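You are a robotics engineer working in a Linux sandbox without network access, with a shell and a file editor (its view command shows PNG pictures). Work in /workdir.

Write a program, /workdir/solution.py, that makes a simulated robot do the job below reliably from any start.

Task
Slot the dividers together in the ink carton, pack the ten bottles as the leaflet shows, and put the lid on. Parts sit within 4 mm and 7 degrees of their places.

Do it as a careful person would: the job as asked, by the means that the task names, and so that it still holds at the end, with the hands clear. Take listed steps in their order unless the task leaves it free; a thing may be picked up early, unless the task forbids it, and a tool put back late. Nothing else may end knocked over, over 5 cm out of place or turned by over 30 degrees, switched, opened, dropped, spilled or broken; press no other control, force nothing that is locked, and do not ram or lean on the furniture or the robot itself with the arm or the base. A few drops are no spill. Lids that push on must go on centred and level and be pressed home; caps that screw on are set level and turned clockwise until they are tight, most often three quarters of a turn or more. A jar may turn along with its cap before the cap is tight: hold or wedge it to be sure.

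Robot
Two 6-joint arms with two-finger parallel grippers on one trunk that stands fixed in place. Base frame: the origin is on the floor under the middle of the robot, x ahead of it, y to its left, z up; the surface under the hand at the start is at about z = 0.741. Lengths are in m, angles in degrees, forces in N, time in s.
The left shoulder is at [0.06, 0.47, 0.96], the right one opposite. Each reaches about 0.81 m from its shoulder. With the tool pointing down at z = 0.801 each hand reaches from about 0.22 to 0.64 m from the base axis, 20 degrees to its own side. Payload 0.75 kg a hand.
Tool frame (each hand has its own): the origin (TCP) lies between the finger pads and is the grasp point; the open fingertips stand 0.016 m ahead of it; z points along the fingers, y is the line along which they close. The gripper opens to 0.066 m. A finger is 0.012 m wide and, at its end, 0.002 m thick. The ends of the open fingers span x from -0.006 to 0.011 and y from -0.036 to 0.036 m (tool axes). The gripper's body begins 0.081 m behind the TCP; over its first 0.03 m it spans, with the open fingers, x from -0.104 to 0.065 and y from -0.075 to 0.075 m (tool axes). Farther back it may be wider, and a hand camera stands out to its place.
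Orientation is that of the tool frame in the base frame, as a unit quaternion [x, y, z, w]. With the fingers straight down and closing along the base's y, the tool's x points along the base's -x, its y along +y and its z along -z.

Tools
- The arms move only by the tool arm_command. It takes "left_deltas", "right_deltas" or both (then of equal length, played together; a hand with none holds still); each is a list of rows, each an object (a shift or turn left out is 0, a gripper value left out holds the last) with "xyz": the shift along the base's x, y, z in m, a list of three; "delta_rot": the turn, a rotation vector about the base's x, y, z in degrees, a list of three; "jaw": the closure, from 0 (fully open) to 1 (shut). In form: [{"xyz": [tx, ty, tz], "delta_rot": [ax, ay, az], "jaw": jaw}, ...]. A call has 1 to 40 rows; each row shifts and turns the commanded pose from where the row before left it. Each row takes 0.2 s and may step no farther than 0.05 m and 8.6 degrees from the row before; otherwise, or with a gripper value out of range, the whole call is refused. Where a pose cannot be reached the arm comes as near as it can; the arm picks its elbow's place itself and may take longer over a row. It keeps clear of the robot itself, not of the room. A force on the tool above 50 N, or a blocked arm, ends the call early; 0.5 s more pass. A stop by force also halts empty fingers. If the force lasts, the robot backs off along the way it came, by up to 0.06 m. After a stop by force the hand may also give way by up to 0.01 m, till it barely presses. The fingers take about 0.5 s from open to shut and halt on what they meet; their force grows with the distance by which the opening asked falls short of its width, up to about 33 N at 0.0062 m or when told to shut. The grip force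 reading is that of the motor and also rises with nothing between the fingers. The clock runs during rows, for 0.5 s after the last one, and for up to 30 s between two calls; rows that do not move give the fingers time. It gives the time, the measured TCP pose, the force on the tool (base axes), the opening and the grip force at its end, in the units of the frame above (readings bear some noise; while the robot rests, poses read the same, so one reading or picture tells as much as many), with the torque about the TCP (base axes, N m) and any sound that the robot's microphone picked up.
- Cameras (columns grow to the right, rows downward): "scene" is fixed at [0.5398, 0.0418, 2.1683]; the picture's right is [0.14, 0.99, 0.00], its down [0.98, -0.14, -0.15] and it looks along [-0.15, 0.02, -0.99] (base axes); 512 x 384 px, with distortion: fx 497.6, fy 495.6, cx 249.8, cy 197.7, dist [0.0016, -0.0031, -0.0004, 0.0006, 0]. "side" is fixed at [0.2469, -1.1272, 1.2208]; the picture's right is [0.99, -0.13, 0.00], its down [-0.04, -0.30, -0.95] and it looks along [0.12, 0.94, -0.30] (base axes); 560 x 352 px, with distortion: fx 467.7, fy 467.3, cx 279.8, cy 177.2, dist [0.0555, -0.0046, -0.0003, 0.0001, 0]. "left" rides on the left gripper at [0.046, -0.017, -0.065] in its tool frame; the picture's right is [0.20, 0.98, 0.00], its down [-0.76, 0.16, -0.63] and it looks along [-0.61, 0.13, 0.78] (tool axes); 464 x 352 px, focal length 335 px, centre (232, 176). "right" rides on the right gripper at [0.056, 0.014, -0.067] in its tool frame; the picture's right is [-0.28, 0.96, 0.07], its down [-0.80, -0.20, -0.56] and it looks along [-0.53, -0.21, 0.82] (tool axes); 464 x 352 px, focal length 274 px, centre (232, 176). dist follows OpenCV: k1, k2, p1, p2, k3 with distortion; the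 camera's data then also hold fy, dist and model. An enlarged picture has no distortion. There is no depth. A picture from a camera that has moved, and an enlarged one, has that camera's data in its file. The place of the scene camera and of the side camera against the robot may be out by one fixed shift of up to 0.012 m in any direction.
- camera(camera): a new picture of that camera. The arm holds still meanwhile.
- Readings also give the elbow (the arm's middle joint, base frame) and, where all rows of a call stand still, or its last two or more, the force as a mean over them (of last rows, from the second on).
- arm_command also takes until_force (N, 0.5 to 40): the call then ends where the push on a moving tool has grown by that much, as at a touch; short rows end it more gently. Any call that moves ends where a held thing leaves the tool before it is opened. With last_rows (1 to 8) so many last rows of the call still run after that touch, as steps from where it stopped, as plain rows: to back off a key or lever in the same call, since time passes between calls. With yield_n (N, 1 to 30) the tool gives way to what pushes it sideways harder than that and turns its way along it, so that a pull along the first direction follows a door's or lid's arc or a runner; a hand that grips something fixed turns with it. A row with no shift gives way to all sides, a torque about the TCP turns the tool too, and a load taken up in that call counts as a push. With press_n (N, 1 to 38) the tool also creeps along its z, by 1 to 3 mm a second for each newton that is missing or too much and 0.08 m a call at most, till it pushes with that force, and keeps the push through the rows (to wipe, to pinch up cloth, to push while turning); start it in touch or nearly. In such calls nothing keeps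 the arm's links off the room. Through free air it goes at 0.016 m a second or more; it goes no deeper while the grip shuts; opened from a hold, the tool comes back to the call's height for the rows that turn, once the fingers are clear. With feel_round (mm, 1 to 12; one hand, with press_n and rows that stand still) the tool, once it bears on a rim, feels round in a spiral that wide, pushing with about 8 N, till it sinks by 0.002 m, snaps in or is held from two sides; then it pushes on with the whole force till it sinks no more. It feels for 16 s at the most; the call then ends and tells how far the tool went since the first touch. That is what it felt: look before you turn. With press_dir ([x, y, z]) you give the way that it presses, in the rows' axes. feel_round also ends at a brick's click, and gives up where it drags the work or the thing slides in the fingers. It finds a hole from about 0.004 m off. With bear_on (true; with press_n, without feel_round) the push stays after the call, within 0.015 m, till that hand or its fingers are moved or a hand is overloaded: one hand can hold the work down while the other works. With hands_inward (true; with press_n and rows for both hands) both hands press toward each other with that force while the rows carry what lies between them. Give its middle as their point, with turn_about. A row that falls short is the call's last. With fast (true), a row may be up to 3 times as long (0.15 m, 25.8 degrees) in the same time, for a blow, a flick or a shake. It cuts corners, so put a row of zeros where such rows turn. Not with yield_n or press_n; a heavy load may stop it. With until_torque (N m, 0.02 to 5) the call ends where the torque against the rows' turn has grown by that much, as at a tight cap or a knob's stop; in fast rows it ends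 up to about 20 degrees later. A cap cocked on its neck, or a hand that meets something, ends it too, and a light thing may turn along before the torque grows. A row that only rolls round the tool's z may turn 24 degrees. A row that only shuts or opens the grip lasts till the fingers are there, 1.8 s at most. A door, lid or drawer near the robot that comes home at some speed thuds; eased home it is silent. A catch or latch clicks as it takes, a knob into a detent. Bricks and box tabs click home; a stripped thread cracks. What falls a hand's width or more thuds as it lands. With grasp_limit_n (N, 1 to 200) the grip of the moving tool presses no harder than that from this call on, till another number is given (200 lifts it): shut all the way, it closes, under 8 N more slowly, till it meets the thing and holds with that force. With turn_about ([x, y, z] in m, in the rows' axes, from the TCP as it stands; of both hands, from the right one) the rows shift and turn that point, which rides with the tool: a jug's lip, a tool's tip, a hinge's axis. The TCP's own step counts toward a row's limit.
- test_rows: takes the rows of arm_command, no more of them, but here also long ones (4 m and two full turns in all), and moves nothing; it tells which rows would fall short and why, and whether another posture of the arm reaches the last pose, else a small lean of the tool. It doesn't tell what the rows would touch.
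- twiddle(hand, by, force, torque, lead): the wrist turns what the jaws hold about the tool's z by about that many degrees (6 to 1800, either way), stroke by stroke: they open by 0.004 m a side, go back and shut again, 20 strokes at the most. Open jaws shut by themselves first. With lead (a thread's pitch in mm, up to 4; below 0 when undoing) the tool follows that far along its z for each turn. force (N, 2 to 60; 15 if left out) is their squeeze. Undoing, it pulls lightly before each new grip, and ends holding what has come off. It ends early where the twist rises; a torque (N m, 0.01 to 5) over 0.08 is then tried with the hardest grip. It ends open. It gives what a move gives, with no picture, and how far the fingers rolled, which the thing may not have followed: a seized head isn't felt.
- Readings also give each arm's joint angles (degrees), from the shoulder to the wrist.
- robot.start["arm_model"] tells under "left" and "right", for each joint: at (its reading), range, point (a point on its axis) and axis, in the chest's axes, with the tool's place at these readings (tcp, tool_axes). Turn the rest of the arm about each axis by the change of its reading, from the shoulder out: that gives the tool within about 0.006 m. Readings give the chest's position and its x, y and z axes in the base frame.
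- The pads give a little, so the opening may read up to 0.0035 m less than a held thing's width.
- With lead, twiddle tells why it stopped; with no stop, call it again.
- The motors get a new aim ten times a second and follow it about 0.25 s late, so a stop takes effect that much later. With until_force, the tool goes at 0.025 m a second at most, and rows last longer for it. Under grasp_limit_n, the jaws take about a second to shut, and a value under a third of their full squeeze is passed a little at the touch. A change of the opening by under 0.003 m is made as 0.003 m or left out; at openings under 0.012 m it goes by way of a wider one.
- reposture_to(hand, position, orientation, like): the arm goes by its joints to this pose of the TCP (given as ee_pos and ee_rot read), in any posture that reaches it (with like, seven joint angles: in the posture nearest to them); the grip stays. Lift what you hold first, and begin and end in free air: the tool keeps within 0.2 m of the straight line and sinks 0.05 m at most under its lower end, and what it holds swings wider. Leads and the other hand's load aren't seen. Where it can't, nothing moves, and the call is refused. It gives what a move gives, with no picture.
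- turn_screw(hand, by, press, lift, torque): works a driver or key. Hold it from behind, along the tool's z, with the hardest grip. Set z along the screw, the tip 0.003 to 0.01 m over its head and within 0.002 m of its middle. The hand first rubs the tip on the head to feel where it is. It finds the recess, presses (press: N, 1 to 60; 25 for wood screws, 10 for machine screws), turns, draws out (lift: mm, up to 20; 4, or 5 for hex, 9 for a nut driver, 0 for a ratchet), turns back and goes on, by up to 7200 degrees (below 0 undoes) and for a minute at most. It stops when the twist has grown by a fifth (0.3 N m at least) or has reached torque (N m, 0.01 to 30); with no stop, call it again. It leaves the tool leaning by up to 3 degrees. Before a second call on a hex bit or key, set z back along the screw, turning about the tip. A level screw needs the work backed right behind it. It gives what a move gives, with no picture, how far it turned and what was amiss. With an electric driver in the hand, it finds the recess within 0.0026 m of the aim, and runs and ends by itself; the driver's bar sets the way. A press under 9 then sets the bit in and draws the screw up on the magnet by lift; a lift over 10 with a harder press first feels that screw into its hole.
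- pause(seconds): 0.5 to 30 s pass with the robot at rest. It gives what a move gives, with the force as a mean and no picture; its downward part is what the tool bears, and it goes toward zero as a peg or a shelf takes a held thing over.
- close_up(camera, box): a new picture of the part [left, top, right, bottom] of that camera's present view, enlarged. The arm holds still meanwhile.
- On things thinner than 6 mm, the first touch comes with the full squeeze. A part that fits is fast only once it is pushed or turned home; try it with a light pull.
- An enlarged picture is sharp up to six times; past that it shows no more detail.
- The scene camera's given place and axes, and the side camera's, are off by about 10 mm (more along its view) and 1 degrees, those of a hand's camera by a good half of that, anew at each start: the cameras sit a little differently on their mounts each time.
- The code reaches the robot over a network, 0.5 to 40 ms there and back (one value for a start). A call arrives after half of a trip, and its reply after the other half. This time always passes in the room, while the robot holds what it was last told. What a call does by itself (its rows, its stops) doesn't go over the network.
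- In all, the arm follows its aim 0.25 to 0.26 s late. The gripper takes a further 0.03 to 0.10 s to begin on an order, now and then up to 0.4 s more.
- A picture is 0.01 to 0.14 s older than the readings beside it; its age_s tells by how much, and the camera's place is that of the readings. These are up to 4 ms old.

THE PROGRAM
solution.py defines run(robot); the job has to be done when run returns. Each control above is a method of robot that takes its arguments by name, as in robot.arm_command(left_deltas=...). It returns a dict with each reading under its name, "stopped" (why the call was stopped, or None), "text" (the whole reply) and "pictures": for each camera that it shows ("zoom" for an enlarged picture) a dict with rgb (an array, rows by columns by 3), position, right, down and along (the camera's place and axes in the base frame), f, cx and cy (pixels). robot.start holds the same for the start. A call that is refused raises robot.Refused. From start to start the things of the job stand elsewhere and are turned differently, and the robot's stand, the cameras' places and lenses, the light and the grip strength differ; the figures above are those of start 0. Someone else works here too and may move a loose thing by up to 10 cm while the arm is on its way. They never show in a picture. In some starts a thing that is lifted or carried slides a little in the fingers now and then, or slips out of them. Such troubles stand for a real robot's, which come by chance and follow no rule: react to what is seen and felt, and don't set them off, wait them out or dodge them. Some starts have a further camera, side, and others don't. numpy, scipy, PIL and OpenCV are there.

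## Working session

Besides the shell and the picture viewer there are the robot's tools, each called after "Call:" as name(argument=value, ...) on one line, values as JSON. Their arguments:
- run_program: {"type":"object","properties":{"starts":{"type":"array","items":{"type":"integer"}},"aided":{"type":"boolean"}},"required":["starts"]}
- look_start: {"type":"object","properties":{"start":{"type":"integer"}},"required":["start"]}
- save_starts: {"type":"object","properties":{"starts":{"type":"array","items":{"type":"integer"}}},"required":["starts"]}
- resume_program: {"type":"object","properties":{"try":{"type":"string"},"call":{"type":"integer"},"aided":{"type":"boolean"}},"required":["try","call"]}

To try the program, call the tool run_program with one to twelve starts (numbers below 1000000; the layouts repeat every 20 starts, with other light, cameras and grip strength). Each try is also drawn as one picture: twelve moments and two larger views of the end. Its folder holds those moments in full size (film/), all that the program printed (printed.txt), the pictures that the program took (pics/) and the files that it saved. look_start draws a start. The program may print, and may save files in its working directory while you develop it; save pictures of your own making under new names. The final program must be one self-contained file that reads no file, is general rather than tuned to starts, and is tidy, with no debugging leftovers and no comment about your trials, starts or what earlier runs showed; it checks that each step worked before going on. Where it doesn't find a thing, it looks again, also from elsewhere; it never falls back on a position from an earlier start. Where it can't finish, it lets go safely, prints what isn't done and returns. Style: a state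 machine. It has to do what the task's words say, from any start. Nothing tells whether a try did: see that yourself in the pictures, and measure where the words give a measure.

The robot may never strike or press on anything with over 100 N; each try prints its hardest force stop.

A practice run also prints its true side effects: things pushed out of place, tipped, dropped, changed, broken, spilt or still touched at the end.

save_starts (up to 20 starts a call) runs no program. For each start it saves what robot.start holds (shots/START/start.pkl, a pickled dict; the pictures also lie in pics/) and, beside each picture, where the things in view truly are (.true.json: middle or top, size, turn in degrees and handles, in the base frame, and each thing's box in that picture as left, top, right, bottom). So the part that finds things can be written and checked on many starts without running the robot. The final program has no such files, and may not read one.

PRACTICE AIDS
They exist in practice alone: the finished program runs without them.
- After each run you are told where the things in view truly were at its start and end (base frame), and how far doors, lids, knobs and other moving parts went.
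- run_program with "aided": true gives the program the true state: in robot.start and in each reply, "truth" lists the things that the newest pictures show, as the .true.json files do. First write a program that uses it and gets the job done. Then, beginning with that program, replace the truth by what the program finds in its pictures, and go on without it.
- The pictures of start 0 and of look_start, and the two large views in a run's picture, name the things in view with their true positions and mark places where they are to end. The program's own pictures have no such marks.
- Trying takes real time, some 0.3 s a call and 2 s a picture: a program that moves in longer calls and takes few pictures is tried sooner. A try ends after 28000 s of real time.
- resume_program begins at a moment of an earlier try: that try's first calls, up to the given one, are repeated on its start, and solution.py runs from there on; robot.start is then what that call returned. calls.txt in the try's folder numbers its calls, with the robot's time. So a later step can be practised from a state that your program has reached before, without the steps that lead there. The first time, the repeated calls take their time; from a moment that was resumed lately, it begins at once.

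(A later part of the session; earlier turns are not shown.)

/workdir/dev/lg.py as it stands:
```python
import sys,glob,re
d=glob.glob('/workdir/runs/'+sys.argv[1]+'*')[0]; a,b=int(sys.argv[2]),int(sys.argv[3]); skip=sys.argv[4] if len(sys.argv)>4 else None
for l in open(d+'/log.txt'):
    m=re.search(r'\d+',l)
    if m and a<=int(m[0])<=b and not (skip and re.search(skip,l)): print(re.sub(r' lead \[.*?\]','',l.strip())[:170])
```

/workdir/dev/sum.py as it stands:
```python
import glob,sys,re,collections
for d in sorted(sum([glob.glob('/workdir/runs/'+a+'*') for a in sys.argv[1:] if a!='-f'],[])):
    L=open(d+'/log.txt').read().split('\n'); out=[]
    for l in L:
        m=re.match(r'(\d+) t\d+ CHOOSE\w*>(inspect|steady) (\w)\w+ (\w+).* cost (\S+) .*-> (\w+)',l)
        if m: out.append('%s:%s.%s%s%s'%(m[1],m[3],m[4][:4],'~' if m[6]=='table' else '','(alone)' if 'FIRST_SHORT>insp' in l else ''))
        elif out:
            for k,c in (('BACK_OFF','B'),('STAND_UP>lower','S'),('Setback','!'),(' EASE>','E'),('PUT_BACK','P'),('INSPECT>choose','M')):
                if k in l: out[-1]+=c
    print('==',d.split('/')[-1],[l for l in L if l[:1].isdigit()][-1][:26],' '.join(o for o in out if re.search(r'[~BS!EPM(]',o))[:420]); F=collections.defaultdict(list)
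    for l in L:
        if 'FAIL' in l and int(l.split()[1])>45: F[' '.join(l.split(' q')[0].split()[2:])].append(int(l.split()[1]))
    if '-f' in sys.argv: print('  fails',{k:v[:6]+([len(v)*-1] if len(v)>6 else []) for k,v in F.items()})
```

Call:
run_program(starts=[300,301,302,303,305,308,309,311,314,315,316,317], aided=true)

```text
start 300: the program ran to its end; ended at 877 s after 625 calls; force stops 0; side effects: none; picture: runs/030_start300/film.png
truly, at the start (base frame, m): ink carton middle [0.364, 0.112, 0.773], turned 127.0 degrees; long divider middle [0.363, 0.404, 0.778], turned 99.0 degrees; short divider middle [0.223, 0.381, 0.778], turned 99.0 degrees; short divider middle [0.254, 0.407, 0.778], turned 100.0 degrees; short divider middle [0.293, 0.392, 0.778], turned 99.0 degrees; short divider middle [0.328, 0.398, 0.778], turned 99.0 degrees; ink bottle middle [0.543, 0.066, 0.784], turned -74.0 degrees; ink bottle middle [0.256, -0.33, 0.784], turned 19.0 degrees; ink bottle middle [0.332, -0.07, 0.784], turned -103.0 degrees; ink bottle middle [0.424, -0.112, 0.784], turned -78.0 degrees; ink bottle middle [0.53, -0.238, 0.784], turned 69.0 degrees; ink bottle middle [0.437, -0.214, 0.784], turned -76.0 degrees; ink bottle middle [0.534, -0.125, 0.784], turned -100.0 degrees; ink bottle middle [0.355, -0.122, 0.784], turned -165.0 degrees; ink bottle middle [0.253, -0.25, 0.784], turned -95.0 degrees; ink bottle middle [0.382, -0.339, 0.784], turned -117.0 degrees
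truly, at the end (base frame, m): ink carton middle [0.328, 0.037, 0.773], turned -136.0 degrees; long divider middle [0.328, 0.037, 0.774], turned 44.0 degrees; short divider middle [0.344, 0.052, 0.774], turned -46.0 degrees; short divider middle [0.312, 0.021, 0.774], turned -46.0 degrees; short divider middle [0.281, -0.009, 0.774], turned 134.0 degrees; short divider middle [0.375, 0.083, 0.774], turned 134.0 degrees; ink bottle middle [0.405, 0.08, 0.787], turned -39.0 degrees; ink bottle middle [0.375, 0.052, 0.787], turned -27.0 degrees; ink bottle middle [0.312, 0.052, 0.787], turned -79.0 degrees; ink bottle middle [0.282, -0.039, 0.787], turned -52.0 degrees; ink bottle middle [0.282, 0.022, 0.787], turned 113.0 degrees; ink bottle middle [0.345, 0.082, 0.787], turned 153.0 degrees; ink bottle middle [0.376, 0.114, 0.787], turned -76.0 degrees; ink bottle middle [0.344, 0.021, 0.787], turned -120.0 degrees; ink bottle middle [0.251, -0.008, 0.787], turned -60.0 degrees; ink bottle middle [0.312, -0.009, 0.787], turned -42.0 degrees
297 Setback: the right arm stopped: stopped in row 4 (right hand): the held thing left the tool; the commanded pose is now the measured one.
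475 Setback: the right arm stopped: stopped in row 4 (right hand): the held thing left the tool; the commanded pose is now the measured one.
623 The carton is packed and its lid is on.
packed 16 cpu 62

start 301: the program ran to its end; ended at 978 s after 725 calls; force stops 0; side effects: none; picture: runs/030_start301/film.png
truly, at the start (base frame, m): ink carton middle [0.481, 0.105, 0.76], turned 44.0 degrees; long divider middle [0.495, 0.354, 0.765], turned -97.0 degrees; short divider middle [0.359, 0.369, 0.765], turned 83.0 degrees; short divider middle [0.393, 0.366, 0.765], turned 83.0 degrees; short divider middle [0.427, 0.362, 0.765], turned 83.0 degrees; short divider middle [0.461, 0.358, 0.765], turned 83.0 degrees; ink bottle middle [0.434, -0.041, 0.771], turned -58.0 degrees; ink bottle middle [0.467, -0.173, 0.771], turned -138.0 degrees; ink bottle middle [0.636, -0.056, 0.771], turned -37.0 degrees; ink bottle middle [0.336, 0.191, 0.771], turned -95.0 degrees; ink bottle middle [0.547, -0.412, 0.771], turned 179.0 degrees; ink bottle middle [0.341, 0.009, 0.771], turned 54.0 degrees; ink bottle middle [0.521, -0.024, 0.771], turned -76.0 degrees; ink bottle middle [0.609, -0.291, 0.771], turned 94.0 degrees; ink bottle middle [0.634, 0.219, 0.771], turned -69.0 degrees; ink bottle middle [0.394, -0.204, 0.771], turned -36.0 degrees
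truly, at the end (base frame, m): ink carton middle [0.346, 0.054, 0.76], turned -87.0 degrees; long divider middle [0.346, 0.054, 0.761], turned -87.0 degrees; short divider middle [0.347, 0.033, 0.761], turned -179.0 degrees; short divider middle [0.345, 0.075, 0.761], turned -179.0 degrees; short divider middle [0.349, -0.008, 0.761], turned 178.0 degrees; short divider middle [0.343, 0.117, 0.761], turned -176.0 degrees; ink bottle middle [0.362, 0.139, 0.774], turned -54.0 degrees; ink bottle middle [0.364, 0.099, 0.774], turned -4.0 degrees; ink bottle middle [0.369, 0.056, 0.774], turned -5.0 degrees; ink bottle middle [0.33, -0.028, 0.774], turned -93.0 degrees; ink bottle middle [0.369, 0.013, 0.774], turned -138.0 degrees; ink bottle middle [0.323, 0.095, 0.774], turned 18.0 degrees; ink bottle middle [0.32, 0.137, 0.774], turned -72.0 degrees; ink bottle middle [0.326, 0.053, 0.774], turned -98.0 degrees; ink bottle middle [0.373, -0.028, 0.774], turned -135.0 degrees; ink bottle middle [0.328, 0.013, 0.774], turned -33.0 degrees
321 Setback: the right arm stopped: stopped in row 4 (right hand): the held thing left the tool; the commanded pose is now the measured one.
370 Setback: the right arm stopped: stopped in row 23 (right hand): the held thing left the tool; the commanded pose is now the measured one.
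423 Setback: the right arm stopped: stopped in row 4 (right hand): the held thing left the tool; the commanded pose is now the measured one.
466 Setback: the black bottle is not in the fingers.
723 The carton is packed and its lid is on.
packed 16 cpu 72

start 302: the program ran to its end; ended at 1397 s after 962 calls; force stops 0; side effects: ic ink is still touched; picture: runs/030_start302/film.png
truly, at the start (base frame, m): ink carton middle [0.409, 0.069, 0.774], turned -111.0 degrees; long divider middle [0.37, 0.396, 0.779], turned 113.0 degrees; short divider middle [0.238, 0.34, 0.779], turned 112.0 degrees; short divider middle [0.271, 0.354, 0.779], turned 113.0 degrees; short divider middle [0.304, 0.368, 0.779], turned 113.0 degrees; short divider middle [0.337, 0.382, 0.779], turned 113.0 degrees; ink bottle middle [0.412, -0.17, 0.785], turned -10.0 degrees; ink bottle middle [0.475, -0.305, 0.785], turned -176.0 degrees; ink bottle middle [0.267, -0.402, 0.785], turned 58.0 degrees; ink bottle middle [0.252, -0.115, 0.785], turned -37.0 degrees; ink bottle middle [0.249, 0.149, 0.785], turned 111.0 degrees; ink bottle middle [0.349, -0.146, 0.785], turned 51.0 degrees; ink bottle middle [0.494, -0.051, 0.785], turned 115.0 degrees; ink bottle middle [0.3, 0.047, 0.785], turned 96.0 degrees; ink bottle middle [0.291, -0.258, 0.785], turned 119.0 degrees; ink bottle middle [0.221, 0.032, 0.785], turned -168.0 degrees
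truly, at the end (base frame, m): ink carton middle [0.318, 0.081, 0.774], turned 67.0 degrees; long divider middle [0.319, 0.08, 0.776], turned 68.0 degrees; short divider middle [0.327, 0.101, 0.775], turned 161.0 degrees; short divider middle [0.31, 0.06, 0.775], turned 155.0 degrees; short divider middle [0.293, 0.02, 0.775], turned -22.0 degrees; short divider middle [0.344, 0.141, 0.775], turned 179.0 degrees; ink bottle middle [0.358, 0.12, 0.789], turned 128.0 degrees; ink bottle middle [0.337, 0.071, 0.789], turned -139.0 degrees; ink bottle middle [0.227, -0.667, 0.988], turned -64.0 degrees; ink bottle middle [0.252, -0.115, 0.785], turned -37.0 degrees; ink bottle middle [0.249, 0.149, 0.785], turned 111.0 degrees; ink bottle middle [0.298, 0.089, 0.789], turned 45.0 degrees; ink bottle middle [0.318, 0.16, 0.821], turned 160.0 degrees; ink bottle middle [0.282, 0.048, 0.789], turned 158.0 degrees; ink bottle middle [0.291, -0.258, 0.785], turned 119.0 degrees; ink bottle middle [0.215, 0.034, 0.785], turned -168.0 degrees
61 Setback: the black bottle is not in the fingers.
82 Setback: the black bottle is not in the fingers.
394 Setback: the right arm stopped: stopped in row 6 (right hand): the held thing left the tool; the commanded pose is now the measured one.
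405 Setback: the red bottle is not in the fingers.
425 Setback: the red bottle is not in the fingers.
445 Setback: the red bottle is not in the fingers.
465 Setback: the red bottle is not in the fingers.
697 Setback: the carton is not where it was.
715 Setback: the carton is not where it was.
733 Setback: the carton is not where it was.
794 Setback: the black bottle is not in the fingers.
814 Setback: the black bottle is not in the fingers.
837 Setback: the black bottle is not in the fingers.
857 Setback: the black bottle is not in the fingers.
877 Setback: the black bottle is not in the fingers.
897 Setback: the black bottle is not in the fingers.
917 Setback: the black bottle is not in the fingers.
937 Setback: the black bottle is not in the fingers.
958 Setback: the black bottle is not in the fingers.
960 Not done, not in place: blue bottle, blue bottle, blue bottle, blue bottle, black bottle, lid.
packed 10 cpu 104

start 303: the program ran to its end; ended at 1035 s after 805 calls; force stops 0; side effects: none; picture: runs/030_start303/film.png
truly, at the start (base frame, m): ink carton middle [0.377, -0.018, 0.764], turned -6.0 degrees; long divider middle [0.379, 0.218, 0.769], turned 83.0 degrees; short divider middle [0.241, 0.236, 0.769], turned 83.0 degrees; short divider middle [0.276, 0.231, 0.769], turned -96.0 degrees; short divider middle [0.31, 0.227, 0.769], turned 83.0 degrees; short divider middle [0.345, 0.222, 0.769], turned 83.0 degrees; ink bottle middle [0.259, -0.138, 0.775], turned -127.0 degrees; ink bottle middle [0.375, -0.141, 0.775], turned 167.0 degrees; ink bottle middle [0.362, -0.435, 0.775], turned 126.0 degrees; ink bottle middle [0.281, 0.083, 0.775], turned -115.0 degrees; ink bottle middle [0.405, -0.251, 0.775], turned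 135.0 degrees; ink bottle middle [0.528, -0.253, 0.775], turned 90.0 degrees; ink bottle middle [0.311, -0.424, 0.775], turned -48.0 degrees; ink bottle middle [0.249, -0.311, 0.775], turned 18.0 degrees; ink bottle middle [0.325, -0.187, 0.775], turned -143.0 degrees; ink bottle middle [0.461, -0.105, 0.775], turned -97.0 degrees
truly, at the end (base frame, m): ink carton middle [0.337, -0.001, 0.764], turned 32.0 degrees; long divider middle [0.338, -0.001, 0.765], turned -149.0 degrees; short divider middle [0.32, -0.012, 0.765], turned 122.0 degrees; short divider middle [0.356, 0.01, 0.765], turned -58.0 degrees; short divider middle [0.284, -0.034, 0.765], turned 126.0 degrees; short divider middle [0.393, 0.033, 0.765], turned 120.0 degrees; ink bottle middle [0.423, 0.025, 0.779], turned -73.0 degrees; ink bottle middle [0.362, 0.041, 0.779], turned -170.0 degrees; ink bottle middle [0.327, 0.019, 0.779], turned -172.0 degrees; ink bottle middle [0.278, -0.061, 0.779], turned -123.0 degrees; ink bottle middle [0.313, -0.04, 0.779], turned -172.0 degrees; ink bottle middle [0.399, 0.064, 0.779], turned 142.0 degrees; ink bottle middle [0.385, 0.001, 0.779], turned -14.0 degrees; ink bottle middle [0.35, -0.021, 0.779], turned 57.0 degrees; ink bottle middle [0.254, -0.027, 0.779], turned -131.0 degrees; ink bottle middle [0.291, -0.004, 0.779], turned -65.0 degrees
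538 Setback: the lid is not in the fingers.
562 Setback: the lid does not sit in the fingers as it should.
580 Setback: the lid does not sit in the fingers as it should.
627 Setback: not found: lid.
662 Setback: not found: lid.
697 Setback: not found: lid.
732 Setback: not found: lid.
767 Setback: not found: lid.
802 Setback: not found: lid.
803 Not done, not in place: lid.
packed 15 cpu 72

start 305: the program ran to its end; ended at 723 s after 520 calls; force stops 0; side effects: none; picture: runs/030_start305/film.png
truly, at the start (base frame, m): ink carton middle [0.508, 0.197, 0.763], turned -3.0 degrees; long divider middle [0.458, 0.456, 0.768], turned 64.0 degrees; short divider middle [0.331, 0.517, 0.768], turned -116.0 degrees; short divider middle [0.363, 0.502, 0.768], turned 64.0 degrees; short divider middle [0.395, 0.487, 0.768], turned 64.0 degrees; short divider middle [0.427, 0.471, 0.768], turned 64.0 degrees; ink bottle middle [0.461, -0.198, 0.774], turned 30.0 degrees; ink bottle middle [0.634, 0.015, 0.774], turned -45.0 degrees; ink bottle middle [0.667, -0.182, 0.774], turned -175.0 degrees; ink bottle middle [0.451, -0.346, 0.774], turned -56.0 degrees; ink bottle middle [0.345, 0.164, 0.774], turned -137.0 degrees; ink bottle middle [0.66, -0.05, 0.774], turned 163.0 degrees; ink bottle middle [0.457, 0.029, 0.774], turned -50.0 degrees; ink bottle middle [0.372, -0.172, 0.774], turned 91.0 degrees; ink bottle middle [0.375, -0.009, 0.774], turned 94.0 degrees; ink bottle middle [0.362, -0.226, 0.774], turned -152.0 degrees
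truly, at the end (base frame, m): ink carton middle [0.432, 0.14, 0.763], turned -118.0 degrees; long divider middle [0.421, 0.147, 0.737], turned -118.0 degrees; short divider middle [0.331, 0.515, 0.768], turned -115.0 degrees; short divider middle [0.408, 0.096, 0.747], turned -28.0 degrees; short divider middle [0.462, 0.197, 0.767], turned -27.0 degrees; short divider middle [0.391, 0.065, 0.758], turned -28.0 degrees; ink bottle middle [0.461, -0.198, 0.774], turned 30.0 degrees; ink bottle middle [0.634, 0.015, 0.774], turned -45.0 degrees; ink bottle middle [0.667, -0.182, 0.774], turned -175.0 degrees; ink bottle middle [0.451, -0.346, 0.774], turned -56.0 degrees; ink bottle middle [0.345, 0.164, 0.774], turned -137.0 degrees; ink bottle middle [0.66, -0.05, 0.774], turned 163.0 degrees; ink bottle middle [0.457, 0.029, 0.774], turned -50.0 degrees; ink bottle middle [0.372, -0.172, 0.774], turned 91.0 degrees; ink bottle middle [0.375, -0.009, 0.774], turned 94.0 degrees; ink bottle middle [0.362, -0.226, 0.774], turned -152.0 degrees
237 Setback: the short divider is not where it was put.
272 Setback: not found: short divider.
307 Setback: not found: short divider.
342 Setback: not found: short divider.
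377 Setback: not found: short divider.
412 Setback: not found: short divider.
447 Setback: not found: short divider.
482 Setback: not found: short divider.
517 Setback: not found: short divider.
518 Not done, not in place: short divider, short divider, blue bottle, blue bottle, red bottle, blue bottle, red bottle, red bottle, black bottle, black bottle, blue bottle, red bottle, lid.
packed 3 cpu 56

start 308: the program ran to its end; ended at 811 s after 587 calls; force stops 0; side effects: none; picture: runs/030_start308/film.png
truly, at the start (base frame, m): ink carton middle [0.546, 0.006, 0.768], turned -94.0 degrees; long divider middle [0.44, 0.219, 0.773], turned 60.0 degrees; short divider middle [0.316, 0.289, 0.773], turned -120.0 degrees; short divider middle [0.347, 0.272, 0.773], turned 60.0 degrees; short divider middle [0.378, 0.254, 0.773], turned 60.0 degrees; short divider middle [0.409, 0.236, 0.773], turned 60.0 degrees; ink bottle middle [0.553, -0.271, 0.779], turned 39.0 degrees; ink bottle middle [0.428, -0.035, 0.779], turned 11.0 degrees; ink bottle middle [0.302, -0.118, 0.779], turned 88.0 degrees; ink bottle middle [0.349, -0.259, 0.779], turned 169.0 degrees; ink bottle middle [0.394, 0.043, 0.779], turned 178.0 degrees; ink bottle middle [0.479, -0.161, 0.779], turned 81.0 degrees; ink bottle middle [0.328, -0.003, 0.779], turned 77.0 degrees; ink bottle middle [0.423, -0.259, 0.779], turned -161.0 degrees; ink bottle middle [0.416, -0.183, 0.779], turned -150.0 degrees; ink bottle middle [0.431, -0.114, 0.779], turned -29.0 degrees
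truly, at the end (base frame, m): ink carton middle [0.313, 0.059, 0.768], turned -90.0 degrees; long divider middle [0.314, 0.059, 0.769], turned 90.0 degrees; short divider middle [0.313, 0.08, 0.769], turned 0.0 degrees; short divider middle [0.314, -0.007, 0.769], turned -180.0 degrees; short divider middle [0.314, 0.037, 0.769], turned 179.0 degrees; short divider middle [0.313, 0.124, 0.769], turned -180.0 degrees; ink bottle middle [0.292, 0.103, 0.782], turned 69.0 degrees; ink bottle middle [0.291, 0.146, 0.782], turned 101.0 degrees; ink bottle middle [0.291, 0.06, 0.782], turned 68.0 degrees; ink bottle middle [0.292, -0.028, 0.782], turned 179.0 degrees; ink bottle middle [0.336, 0.015, 0.782], turned 177.0 degrees; ink bottle middle [0.336, 0.102, 0.782], turned 40.0 degrees; ink bottle middle [0.336, 0.146, 0.782], turned 87.0 degrees; ink bottle middle [0.336, 0.059, 0.782], turned -161.0 degrees; ink bottle middle [0.293, 0.015, 0.782], turned -141.0 degrees; ink bottle middle [0.336, -0.029, 0.782], turned -20.0 degrees
585 The carton is packed and its lid is on.
packed 16 cpu 63

start 309: the program ran to its end; ended at 1528 s after 863 calls; force stops 0; side effects: none; picture: runs/030_start309/film.png
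truly, at the start (base frame, m): ink carton middle [0.401, 0.13, 0.767], turned -6.0 degrees; long divider middle [0.467, 0.289, 0.772], turned 78.0 degrees; short divider middle [0.333, 0.316, 0.772], turned 79.0 degrees; short divider middle [0.366, 0.309, 0.772], turned 79.0 degrees; short divider middle [0.4, 0.302, 0.772], turned 79.0 degrees; short divider middle [0.433, 0.295, 0.772], turned 79.0 degrees; ink bottle middle [0.318, -0.184, 0.777], turned 2.0 degrees; ink bottle middle [0.268, -0.272, 0.777], turned -175.0 degrees; ink bottle middle [0.551, 0.083, 0.777], turned 23.0 degrees; ink bottle middle [0.321, -0.054, 0.777], turned 152.0 degrees; ink bottle middle [0.486, -0.279, 0.777], turned 44.0 degrees; ink bottle middle [0.257, -0.14, 0.777], turned 68.0 degrees; ink bottle middle [0.427, -0.145, 0.777], turned -149.0 degrees; ink bottle middle [0.414, 0.017, 0.777], turned 34.0 degrees; ink bottle middle [0.259, -0.219, 0.777], turned 87.0 degrees; ink bottle middle [0.263, 0.018, 0.777], turned 5.0 degrees
truly, at the end (base frame, m): ink carton middle [0.389, 0.029, 0.767], turned -90.0 degrees; long divider middle [0.474, 0.285, 0.759], turned 71.0 degrees; short divider middle [0.343, 0.319, 0.772], turned 77.0 degrees; short divider middle [0.376, 0.31, 0.772], turned 77.0 degrees; short divider middle [0.409, 0.302, 0.772], turned 77.0 degrees; short divider middle [0.441, 0.295, 0.772], turned 77.0 degrees; ink bottle middle [0.318, -0.184, 0.777], turned 2.0 degrees; ink bottle middle [0.268, -0.272, 0.777], turned -175.0 degrees; ink bottle middle [0.551, 0.083, 0.777], turned 23.0 degrees; ink bottle middle [0.421, -0.346, 0.777], turned 112.0 degrees; ink bottle middle [0.486, -0.279, 0.777], turned 44.0 degrees; ink bottle middle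 [0.257, -0.14, 0.777], turned 68.0 degrees; ink bottle middle [0.427, -0.145, 0.777], turned -149.0 degrees; ink bottle middle [0.45, 0.007, 0.777], turned 46.0 degrees; ink bottle middle [0.259, -0.219, 0.777], turned 87.0 degrees; ink bottle middle [0.396, -0.247, 0.777], turned -25.0 degrees
97 Setback: the carton does not sit in the fingers as it should.
114 Setback: the carton does not sit in the fingers as it should.
349 Setback: the long divider does not go in.
570 Setback: the long divider does not go in.
791 Setback: the long divider does not go in.
798 Setback: the left arm stopped: left hand out of reach, approached as far as the arm can.
834 Setback: not found: long divider.
847 Setback: the left arm is held back.
860 Setback: the left arm is held back.
861 Not done, not in place: long divider, short divider, short divider, short divider, short divider, blue bottle, red bottle, red bottle, blue bottle, blue bottle, red bottle, blue bottle, red bottle, black bottle, black bottle, lid.
packed 0 cpu 72

start 311: the program ran to its end; ended at 830 s after 607 calls; force stops 0; side effects: none; picture: runs/030_start311/film.png
truly, at the start (base frame, m): ink carton middle [0.485, 0.207, 0.768], turned 53.0 degrees; long divider middle [0.349, 0.41, 0.772], turned 91.0 degrees; short divider middle [0.215, 0.408, 0.772], turned 91.0 degrees; short divider middle [0.249, 0.409, 0.772], turned 91.0 degrees; short divider middle [0.282, 0.409, 0.772], turned 91.0 degrees; short divider middle [0.316, 0.41, 0.772], turned 91.0 degrees; ink bottle middle [0.565, -0.346, 0.778], turned 44.0 degrees; ink bottle middle [0.347, 0.176, 0.778], turned 80.0 degrees; ink bottle middle [0.526, -0.206, 0.778], turned 177.0 degrees; ink bottle middle [0.29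, -0.018, 0.778], turned 8.0 degrees; ink bottle middle [0.305, -0.307, 0.778], turned 54.0 degrees; ink bottle middle [0.359, -0.185, 0.778], turned 135.0 degrees; ink bottle middle [0.302, -0.098, 0.778], turned 38.0 degrees; ink bottle middle [0.299, 0.039, 0.778], turned -4.0 degrees; ink bottle middle [0.44, -0.127, 0.778], turned -129.0 degrees; ink bottle middle [0.294, 0.164, 0.778], turned -175.0 degrees
truly, at the end (base frame, m): ink carton middle [0.311, 0.043, 0.768], turned -119.0 degrees; long divider middle [0.31, 0.042, 0.769], turned 61.0 degrees; short divider middle [0.321, 0.06, 0.769], turned -30.0 degrees; short divider middle [0.301, 0.024, 0.769], turned -28.0 degrees; short divider middle [0.341, 0.096, 0.769], turned 151.0 degrees; short divider middle [0.281, -0.012, 0.769], turned 148.0 degrees; ink bottle middle [0.313, 0.089, 0.782], turned 113.0 degrees; ink bottle middle [0.37, 0.104, 0.782], turned 51.0 degrees; ink bottle middle [0.293, 0.054, 0.782], turned -122.0 degrees; ink bottle middle [0.309, -0.004, 0.782], turned -32.0 degrees; ink bottle middle [0.254, -0.018, 0.782], turned 115.0 degrees; ink bottle middle [0.348, 0.067, 0.782], turned 125.0 degrees; ink bottle middle [0.333, 0.123, 0.782], turned 29.0 degrees; ink bottle middle [0.329, 0.032, 0.782], turned 22.0 degrees; ink bottle middle [0.271, 0.017, 0.782], turned -89.0 degrees; ink bottle middle [0.288, -0.039, 0.782], turned 156.0 degrees
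605 The carton is packed and its lid is on.
packed 16 cpu 60

start 314: the program ran to its end; ended at 742 s after 574 calls; force stops 0; side effects: none; picture: runs/030_start314/film.png
truly, at the start (base frame, m): ink carton middle [0.446, 0.028, 0.768], turned -85.0 degrees; long divider middle [0.403, 0.359, 0.773], turned 123.0 degrees; short divider middle [0.288, 0.285, 0.773], turned 123.0 degrees; short divider middle [0.317, 0.303, 0.773], turned 123.0 degrees; short divider middle [0.346, 0.322, 0.773], turned 123.0 degrees; short divider middle [0.374, 0.34, 0.773], turned 123.0 degrees; ink bottle middle [0.447, -0.169, 0.779], turned -138.0 degrees; ink bottle middle [0.297, -0.385, 0.779], turned 131.0 degrees; ink bottle middle [0.464, -0.328, 0.779], turned 54.0 degrees; ink bottle middle [0.393, -0.15, 0.779], turned -86.0 degrees; ink bottle middle [0.29, -0.03, 0.779], turned 24.0 degrees; ink bottle middle [0.587, -0.121, 0.779], turned -98.0 degrees; ink bottle middle [0.304, 0.165, 0.779], turned 136.0 degrees; ink bottle middle [0.341, -0.258, 0.779], turned -59.0 degrees; ink bottle middle [0.51, -0.241, 0.779], turned 174.0 degrees; ink bottle middle [0.554, 0.051, 0.779], turned 70.0 degrees
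truly, at the end (base frame, m): ink carton middle [0.35, 0.036, 0.768], turned -121.0 degrees; long divider middle [0.35, 0.036, 0.769], turned 59.0 degrees; short divider middle [0.339, 0.018, 0.769], turned 149.0 degrees; short divider middle [0.318, -0.018, 0.769], turned 150.0 degrees; short divider middle [0.361, 0.054, 0.769], turned 149.0 degrees; short divider middle [0.382, 0.09, 0.769], turned 147.0 degrees; ink bottle middle [0.39, 0.06, 0.782], turned -110.0 degrees; ink bottle middle [0.354, 0.082, 0.782], turned -110.0 degrees; ink bottle middle [0.369, 0.023, 0.782], turned 63.0 degrees; ink bottle middle [0.348, -0.01, 0.782], turned -96.0 degrees; ink bottle middle [0.31, 0.011, 0.782], turned 74.0 degrees; ink bottle middle [0.375, 0.117, 0.782], turned -69.0 degrees; ink bottle middle [0.41, 0.095, 0.782], turned -176.0 degrees; ink bottle middle [0.331, 0.047, 0.782], turned -30.0 degrees; ink bottle middle [0.326, -0.047, 0.782], turned 174.0 degrees; ink bottle middle [0.289, -0.024, 0.782], turned 119.0 degrees
572 The carton is packed and its lid is on.
packed 16 cpu 53

start 315: the program ran to its end; ended at 937 s after 689 calls; force stops 0; side effects: none; picture: runs/030_start315/film.png
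truly, at the start (base frame, m): ink carton middle [0.479, 0.028, 0.761], turned 163.0 degrees; long divider middle [0.507, 0.223, 0.765], turned 115.0 degrees; short divider middle [0.385, 0.165, 0.765], turned 116.0 degrees; short divider middle [0.416, 0.18, 0.765], turned 115.0 degrees; short divider middle [0.446, 0.194, 0.765], turned 115.0 degrees; short divider middle [0.476, 0.209, 0.765], turned -66.0 degrees; ink bottle middle [0.326, -0.151, 0.771], turned -138.0 degrees; ink bottle middle [0.399, -0.319, 0.771], turned -68.0 degrees; ink bottle middle [0.418, -0.127, 0.771], turned -161.0 degrees; ink bottle middle [0.539, -0.288, 0.771], turned -15.0 degrees; ink bottle middle [0.339, -0.021, 0.771], turned 26.0 degrees; ink bottle middle [0.612, -0.421, 0.771], turned -106.0 degrees; ink bottle middle [0.389, -0.411, 0.771], turned 39.0 degrees; ink bottle middle [0.489, -0.383, 0.771], turned -170.0 degrees; ink bottle middle [0.491, -0.112, 0.771], turned 6.0 degrees; ink bottle middle [0.595, -0.127, 0.771], turned -100.0 degrees
truly, at the end (base frame, m): ink carton middle [0.429, 0.067, 0.761], turned -150.0 degrees; long divider middle [0.428, 0.067, 0.761], turned -150.0 degrees; short divider middle [0.446, 0.077, 0.761], turned 119.0 degrees; short divider middle [0.411, 0.057, 0.761], turned 123.0 degrees; short divider middle [0.482, 0.098, 0.761], turned 120.0 degrees; short divider middle [0.375, 0.037, 0.761], turned -62.0 degrees; ink bottle middle [0.51, 0.09, 0.775], turned -78.0 degrees; ink bottle middle [0.476, 0.069, 0.775], turned 91.0 degrees; ink bottle middle [0.439, 0.049, 0.775], turned -101.0 degrees; ink bottle middle [0.383, 0.064, 0.775], turned 44.0 degrees; ink bottle middle [0.348, 0.044, 0.775], turned 26.0 degrees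; ink bottle middle [0.49, 0.125, 0.775], turned 13.0 degrees; ink bottle middle [0.453, 0.106, 0.775], turned -112.0 degrees; ink bottle middle [0.417, 0.086, 0.775], turned -50.0 degrees; ink bottle middle [0.403, 0.029, 0.775], turned 45.0 degrees; ink bottle middle [0.368, 0.009, 0.775], turned -61.0 degrees
124 Setback: the long divider does not sit right.
687 The carton is packed and its lid is on.
packed 16 cpu 61

start 316: the program ran to its end; ended at 786 s after 591 calls; force stops 0; side effects: none; picture: runs/030_start316/film.png
truly, at the start (base frame, m): ink carton middle [0.419, 0.185, 0.76], turned -62.0 degrees; long divider middle [0.419, 0.46, 0.765], turned 69.0 degrees; short divider middle [0.293, 0.509, 0.765], turned 69.0 degrees; short divider middle [0.324, 0.496, 0.765], turned 69.0 degrees; short divider middle [0.356, 0.484, 0.765], turned 69.0 degrees; short divider middle [0.387, 0.472, 0.765], turned 69.0 degrees; ink bottle middle [0.34, -0.346, 0.77], turned -152.0 degrees; ink bottle middle [0.389, -0.061, 0.77], turned -93.0 degrees; ink bottle middle [0.284, -0.112, 0.77], turned -12.0 degrees; ink bottle middle [0.392, -0.174, 0.77], turned -5.0 degrees; ink bottle middle [0.512, -0.015, 0.77], turned -55.0 degrees; ink bottle middle [0.612, -0.122, 0.77], turned -159.0 degrees; ink bottle middle [0.314, 0.052, 0.77], turned 23.0 degrees; ink bottle middle [0.337, -0.073, 0.77], turned -121.0 degrees; ink bottle middle [0.526, -0.174, 0.77], turned -35.0 degrees; ink bottle middle [0.49, -0.358, 0.77], turned 139.0 degrees
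truly, at the end (base frame, m): ink carton middle [0.316, 0.061, 0.76], turned -89.0 degrees; long divider middle [0.316, 0.061, 0.761], turned -89.0 degrees; short divider middle [0.317, 0.041, 0.761], turned 4.0 degrees; short divider middle [0.316, 0.082, 0.761], turned -4.0 degrees; short divider middle [0.317, 0.0, 0.761], turned 4.0 degrees; short divider middle [0.315, 0.123, 0.761], turned -4.0 degrees; ink bottle middle [0.295, 0.104, 0.774], turned 148.0 degrees; ink bottle middle [0.294, 0.144, 0.774], turned 8.0 degrees; ink bottle middle [0.295, 0.059, 0.774], turned -31.0 degrees; ink bottle middle [0.297, 0.019, 0.774], turned 5.0 degrees; ink bottle middle [0.299, -0.023, 0.774], turned -64.0 degrees; ink bottle middle [0.336, 0.1, 0.774], turned -150.0 degrees; ink bottle middle [0.335, 0.146, 0.774], turned 15.0 degrees; ink bottle middle [0.337, 0.061, 0.774], turned -131.0 degrees; ink bottle middle [0.338, 0.021, 0.774], turned -15.0 degrees; ink bottle middle [0.339, -0.018, 0.774], turned -180.0 degrees
589 The carton is packed and its lid is on.
packed 16 cpu 50

start 317: the program ran to its end; ended at 904 s after 627 calls; force stops 0; side effects: none; picture: runs/030_start317/film.png
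truly, at the start (base frame, m): ink carton middle [0.517, 0.184, 0.771], turned 14.0 degrees; long divider middle [0.422, 0.425, 0.776], turned 67.0 degrees; short divider middle [0.298, 0.477, 0.776], turned 67.0 degrees; short divider middle [0.329, 0.464, 0.776], turned 67.0 degrees; short divider middle [0.36, 0.451, 0.776], turned -113.0 degrees; short divider middle [0.391, 0.438, 0.776], turned 67.0 degrees; ink bottle middle [0.429, -0.368, 0.782], turned 173.0 degrees; ink bottle middle [0.494, -0.112, 0.782], turned 128.0 degrees; ink bottle middle [0.473, -0.183, 0.782], turned 27.0 degrees; ink bottle middle [0.423, 0.002, 0.782], turned 84.0 degrees; ink bottle middle [0.34, -0.026, 0.782], turned -63.0 degrees; ink bottle middle [0.277, -0.356, 0.782], turned 75.0 degrees; ink bottle middle [0.583, -0.254, 0.782], turned 147.0 degrees; ink bottle middle [0.302, -0.197, 0.782], turned -129.0 degrees; ink bottle middle [0.293, -0.094, 0.782], turned -167.0 degrees; ink bottle middle [0.383, -0.408, 0.782], turned -28.0 degrees
truly, at the end (base frame, m): ink carton middle [0.304, 0.056, 0.771], turned -89.0 degrees; long divider middle [0.304, 0.055, 0.772], turned -89.0 degrees; short divider middle [0.303, 0.075, 0.772], turned -1.0 degrees; short divider middle [0.305, 0.035, 0.772], turned 1.0 degrees; short divider middle [0.305, -0.006, 0.772], turned -179.0 degrees; short divider middle [0.303, 0.117, 0.772], turned 1.0 degrees; ink bottle middle [0.283, 0.096, 0.785], turned -116.0 degrees; ink bottle middle [0.325, 0.139, 0.785], turned -141.0 degrees; ink bottle middle [0.324, 0.056, 0.785], turned 48.0 degrees; ink bottle middle [0.327, -0.027, 0.785], turned 84.0 degrees; ink bottle middle [0.284, 0.014, 0.785], turned -82.0 degrees; ink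 bottle middle [0.324, 0.096, 0.785], turned 7.0 degrees; ink bottle middle [0.282, 0.135, 0.785], turned -162.0 degrees; ink bottle middle [0.283, 0.054, 0.785], turned -139.0 degrees; ink bottle middle [0.325, 0.015, 0.785], turned -176.0 degrees; ink bottle middle [0.284, -0.027, 0.785], turned 12.0 degrees
625 The carton is packed and its lid is on.
packed 16 cpu 51
```

```bash
cd /workdir/dev && python3 sum.py 030 | cut -c1-260; python3 lg.py 030_start302 52 63 | cut -c1-190
```

```text
== 030_start300 623 t877 FINISH>report  42:l.cart~ 288:r.red! 334:r.red~ 466:r.blue! 546:r.blue~
== 030_start301 723 t978 FINISH>report  42:r.red~ 63:l.cart~ 312:r.red! 360:r.red~! 413:r.blac! 435:r.blac~ 455:l.blac! 506:r.blac~
== 030_start302 960 t1397 GIVE_UP>report  51:r.blac~! 74:r.blac~! 95:l.blac~ 115:l.cart~ 306:r.redEEBEE! 398:r.red! 418:r.red! 438:r.red! 458:r.red! 478:r.redBB 536:r.redBEB 606:r.redBBB 681:l.blac!!!P 785:r.blac! 807:r.blac! 827:r.blac! 850:r.blac! 870:r.blac
== 030_start303 803 t1035 GIVE_UP>report  42:l.cart~ 530:l.lid! 551:l.lid!!P!!!!!!P
== 030_start305 518 t723 GIVE_UP>report  42:l.cart~ 64:l.longSSS 135:l.shor(alone) 201:l.shor!!!!!!!!!P
== 030_start308 585 t810 FINISH>report  42:l.blue~ 64:l.cart~
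== 030_start309 861 t1528 GIVE_UP>report  42:r.blue~ 62:r.blue~ 82:l.cart~!!BB 162:l.longEEBEEBEEB!P 372:l.longEEBEEBEEB!P 595:l.longEEBEEBEEB!!!!!P
== 030_start311 605 t830 FINISH>report  43:r.red~ 63:r.blac~ 84:l.cart~ 153:l.shor(alone) 181:l.shorE
== 030_start314 572 t742 FINISH>report  41:r.blue~ 62:r.cart~ 119:l.shor(alone)
== 030_start315 687 t937 FINISH>report  43:r.red~ 64:l.cart~ 87:l.long! 137:l.longS 345:r.blue~ 428:r.blue~
== 030_start316 589 t786 FINISH>report  43:l.red~ 65:l.cart~ 122:l.shorE
== 030_start317 625 t904 FINISH>report  43:r.blue~ 64:l.cart~ 537:l.lidBBB
mv 52 r [293 28.7 887] off [-0.7 -2.4 -7.2 -0.9 0.1 0] -+-++- gap 65.9 F [-7.9 -16.9 -2]
see 53 black bottle q0.84 n179 [1.5 1.1 -0.6 0 0 0.2] sd [0.1 0.1 0.3 0.1 0.1 30]
53 t174 INSPECT>grasp
mv 54 r [297 35.8 868.5] off [-0.7 -0.1 -1.1 -0.3 0.1 -0.3] -+-+-- gap 35.9 F [-8.1 -15.7 -0.2]
mv 55 r [298.4 39.5 852.2] off [-0.7 0.9 0.2 0.2 -0.1 0.2] -+++-- gap 35.9 F [-0.6 0.6 3]
mv 56 r [301 41.1 829.1] off [-0.1 -0.8 -1.2 0 0.1 -0.1] -+-+-+ gap 35.9 F [-7.2 -14.2 2.1]
mv 57 r [302.4 44 825.3] off [0.9 1.3 -0.1 0.2 0 -0.1] ++---+ gap 35.9 F [-8.2 -17.3 0.3]
mv 58 r [302.8 43.9 825] off [1 0.8 -0.2 0.1 -0.2 -0.1] ++--++ gap 35.9 F [-0.9 -3.4 1.4]
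mv 59 r [301.3 41.1 822.6] off [-0.5 -2 -2.2 -0.6 0.2 0.1] ++-++- gap 35.9 F [-7.3 -16.2 1.1]
mv 60 r [300.8 42.8 822.3] off [-0.8 0.3 -0.4 0 0 0.1] ++++-+ gap 35.9 F [2.6 5.5 3.5]
mv 61 r [300.8 42.8 822.3] off [0 0 0 0 0 0] ++++-+ gap 27.7 F [-1.3 -5.2 5.5]
PRINT 61 Setback: the black bottle is not in the fingers.
mv 62 r [300.6 42.9 822.2] off [-0.2 0.1 -0.1 0 0.1 0] ++++-+ gap 36.7 F [-2 -4.4 0.2]
mv 63 r [299.1 41 910.9] off [-1.5 -1.9 -0.3 0.1 0 -0.2] +--+++ gap 36.7 F [-0.5 -3 -7.5]
63 t185 RECOVER>survey
```

```bash
cd /workdir/dev && grep -E "^[0-9]+ t.*(CALIB|CHOOSE.*>(insp|stea)|ALIGN|LOWER|VERIFY|STAND)" ../runs/030_start302/log.txt | awk '$1>130 && $1<700 || /CALIB/' | cut -c1-170 | sed -E 's/ t[0-9]+ / /'
```

```text
51 CALIBRATE>seek L 223.5 [-1.5 -0.2 0 2.2 2.3 -2.6] [-0.8 0.1 -0.8 -0.4 -0.7 2.8]
132 ALIGN>lower est [-0.3 -0.6 5.5 -0.1 0 -0.1]
133 LOWER>release est [-1.1 -0.9 0.2 -0.1 0.3 0]
137 VERIFY>choose est [-6.1 -8.1 0 0 0 -0.6]
137 CHOOSE>inspect left long divider cost 1 at [373.7 389.7] -> seat [0 0 180] q [-60.6 39.3 81.5 -2.2 56.9 46] tilt 0
153 ALIGN>lower est [0.3 0.2 64.4 0.2 0 -17] true-est [-0.3 -0.1 1.7] tilt 1
157 LOWER>straighten est [0.2 0 35.3 0.1 0.1 -17.1] true-est [-0.3 0.1 1.8] tilt 1
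167 LOWER>stand_up est [-0.1 0.2 1.7 0.2 0.1 0.1] true-est [0 0 1.4] tilt 1
170 STAND_UP>release est [-0.2 0.1 -0.2 0 -0.4 0.1] true-est [-0.5 -0.3 0.2] tilt 0
174 VERIFY>choose est [-0.2 0.1 0.1 0.1 0.1 -0.2] true-est [-0.8 -0.3 0] tilt 0
174 CHOOSE_FIRST_SHORT>steady left short divider cost 1 at [340.3 374.9] -> seat [66.1 0 -90] q [-56.2 29.9 99.2 -2.2 48.5 -40.3] tilt 0
198 ALIGN>lower est [0.1 2.6 64.4 0.2 0 -0.1] true-est [-0.7 0.5 1.7] tilt 0
206 LOWER>release est [0.5 2.8 0.6 -0.2 -0.3 0.1] true-est [0.2 -0.6 0.5] tilt 1
210 VERIFY>choose est [0.2 0.4 0.2 -0.3 0.1 -0.2] true-est [0.4 1.1 -0.2] tilt 0
213 CHOOSE>inspect left short divider cost 1.9 at [307.1 361.2] -> seat [-66.1 0 90] q [-63.7 51.2 58.4 -2.1 68.1 131.8] tilt 0
233 ALIGN>lower est [0.2 0.7 62.4 0.2 0.1 0.1] true-est [-0.2 -1.1 1.7] tilt 0
240 LOWER>release est [-0.3 -0.1 0 0 -0.2 0.1] true-est [-0.2 -1.5 1] tilt 0
244 VERIFY>choose est [-0.5 0 0.5 0.1 -0.2 0.2] true-est [-0.3 -0.5 -0.5] tilt 0
244 CHOOSE>inspect left short divider cost 1.6 at [274 347.7] -> seat [-22 0 -90] q [-63.7 39.8 80.4 -2.1 57.4 -48.2] tilt 0
261 ALIGN>lower est [-0.1 0 64.5 0.1 -0.1 0.2] true-est [0.6 -0.3 1.5] tilt 0
268 LOWER>release est [-0.4 -0.2 0 0.2 0.2 -0.3] true-est [-0.2 -0.4 1] tilt 0
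272 VERIFY>choose est [-0.1 -0.2 0.6 -0.1 0 0] true-est [-0.4 -0.5 -0.6] tilt 0
272 CHOOSE>inspect left short divider cost 1.5 at [240.9 333.8] -> seat [22 0 -90] q [-60.2 34.5 90.7 -2.1 52.5 -44.7] tilt 0
295 ALIGN>lower est [0.8 -1.6 58.5 -0.1 -0.2 0.1] true-est [0.3 0.3 1.5] tilt 0
302 LOWER>release est [1.3 1.3 -0.1 0.6 -0.5 -0.2] true-est [0.4 -0.1 2.1] tilt 1
306 VERIFY>choose est [1 0.5 0.2 -0.2 -0.6 0] true-est [0.8 0.2 -0.2] tilt 1
306 CHOOSE>inspect right red bottle cost 1.8 at [492.2 -59.1] -> seat [88.1 22.2 -10] q [67.6 52.6 54.2 -0.4 49.2 -1.3] tilt 25
324 ALIGN>lower est [-0.5 0.5 62.9 -0.1 0.4 0.1] true-est [3.6 -1.2 -0.8] tilt 2
334 LOWER>ease est [4.2 0.1 42.2 0.1 -1.1 -0.2] true-est [-10.6 -7.6 -41] tilt 35
341 LOWER>ease est [3.6 1.6 33.2 0 -1 -0.5] true-est [-12.5 -17.5 -18] tilt 52
352 LOWER>back_off est [3.2 0.1 18.4 0 -0.8 -0.5] true-est [-19.4 -15.6 10.8] tilt 68
364 ALIGN>lower est [-0.7 -0.6 55.3 0.1 0.2 0] true-est [-24.3 -1.8 3.9] tilt 53
377 LOWER>ease est [5.9 0.6 22.6 -0.2 -1.2 0] true-est [-28 -2.5 6.5] tilt 60
391 LOWER>ease est [10.6 -1.6 4.3 -0.9 -2.5 -0.9] true-est [-14.3 -4.3 26.9] tilt 102
398 VERIFY>choose est [-1.3 -0.5 -0.7 -0.6 -1.3 0] true-est [-3.5 4.9 32.9] tilt 100
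398 CHOOSE>inspect right red bottle cost 3.3 at [408.4 -177] -> seat [88.1 -22.1 0] q [62.6 51.3 58.2 2.4 41.4 -6.7] tilt 30
418 CHOOSE>inspect right red bottle cost 3.3 at [406.9 -178.1] -> seat [88 -22.1 0] q [62.9 51.5 57.9 2.2 41.5 -6.4] tilt 30
438 CHOOSE>inspect right red bottle cost 3.8 at [345.8 -152.3] -> seat [88 -22.1 0] q [62.9 51.5 57.9 2.2 41.5 -6.4] tilt 30
458 CHOOSE>inspect right red bottle cost 5.3 at [470 -313.4] -> seat [88 -22.1 0] q [62.9 55.2 49 1.6 51.7 -5.8] tilt 25
478 CHOOSE>inspect right red bottle cost 6 at [405.3 -179.4] -> seat [88 -22.1 10] q [60.7 49.5 63.8 15.5 34.4 -27.7] tilt 35
494 ALIGN>lower est [0.5 0.3 66.8 0.2 -0.2 0.1] true-est [-32.9 0.7 -6.6] tilt 6
498 LOWER>back_off est [2.2 -0.1 64 0.3 -0.6 0] true-est [-33.9 0.4 -6.8] tilt 6
506 ALIGN>lower est [0.3 -0.3 61.6 -0.1 -0.2 0] true-est [-34.5 0.3 -2.4] tilt 2
510 LOWER>back_off est [3.6 0.6 60.2 0.3 -0.9 0.1] true-est [-34.5 0.9 -2.1] tilt 3
526 ALIGN>lower est [-3.6 0.1 57.8 0 0 -0.1] true-est [-35.7 0.8 0.4] tilt 0
532 LOWER>release est [-4.7 -1.1 0.4 -0.2 -0.2 0] true-est [-36.2 1 0.7] tilt 0
536 VERIFY>choose est [0.6 -0.8 0.9 0 -0.9 0] true-est [-40.6 0 -0.7] tilt 0
536 CHOOSE>inspect right red bottle cost 1.3 at [469.8 -314.7] -> seat [44 -22.1 -30] q [66.2 50.4 57.1 -11.9 56.7 33.2] tilt 20
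551 ALIGN>lower est [-8.2 -0.3 65.7 0 -0.1 -0.1] true-est [-34.1 -4.5 -1.5] tilt 2
556 LOWER>back_off est [-6.1 0.7 60.4 -0.5 -0.5 0.3] true-est [-34.5 -4 -2.2] tilt 4
563 ALIGN>lower est [-8.6 -0.4 63.9 -0.3 0.1 0.4] true-est [-35.6 -3.2 -4.7] tilt 3
575 LOWER>ease est [-4.1 -0.7 6.3 -0.1 -0.8 -0.2] true-est [7.6 0.6 -6.2] tilt 0
584 LOWER>back_off est [-0.9 1.1 6.1 0 -1.3 0] true-est [10.5 0.3 -5.9] tilt 0
595 ALIGN>lower est [-6.4 0.8 60.9 0.2 0 0.1] true-est [-40.5 0.6 0.3] tilt 1
602 LOWER>release est [-6.3 0.8 1 0 0.2 0] true-est [13.8 0.1 -0.8] tilt 0
606 VERIFY>choose est [-2.7 0.8 -0.2 -0.6 -0.7 0] true-est [10.9 -0.3 0.4] tilt 0
606 CHOOSE>inspect right red bottle cost 1.8 at [346.5 -151.7] -> seat [44 22.1 -40] q [70.8 51.8 54.3 -15.4 60.9 46.7] tilt 20
623 ALIGN>lower est [-3 0.7 64 0.1 -0.1 0.1] true-est [-41.2 -4.4 -1.8] tilt 2
627 LOWER>back_off est [-0.6 -0.6 59.6 -0.6 -0.7 0.1] true-est [-41.8 -4.1 -1.4] tilt 3
638 ALIGN>lower est [-2.5 0.2 59.8 -0.1 0.2 -0.1] true-est [-42 -4 -1.7] tilt 1
641 LOWER>back_off est [-0.1 -1.4 59.3 -0.4 -0.6 0.2] true-est [-43.4 -3.6 -2.2] tilt 2
652 ALIGN>lower est [-3.4 0 62.7 -0.2 0.2 0.1] true-est [-40.9 -1.7 -1.5] tilt 1
656 LOWER>back_off est [-0.5 0.3 59.7 -0.2 -0.9 -0.2] true-est [-40.3 -0.7 -1.6] tilt 1
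668 ALIGN>lower est [-4 0 63.2 -0.1 0.6 0.3] true-est [-39.7 -1.2 -1.1] tilt 1
677 LOWER>release est [-3.9 0.6 1.9 -0.2 -0.3 0.2] true-est [-40.5 -1.3 -1.8] tilt 0
681 VERIFY>choose est [-2.3 -0.7 0.3 0.1 -0.4 0] true-est [-42.1 0.2 -0.1] tilt 0
681 CHOOSE>inspect left black bottle cost 0.3 at [346.1 225.4] -> seat [0 -22.1 -140] q [-58 35.5 82.1 -3.6 55.2 17.3] tilt 5
```

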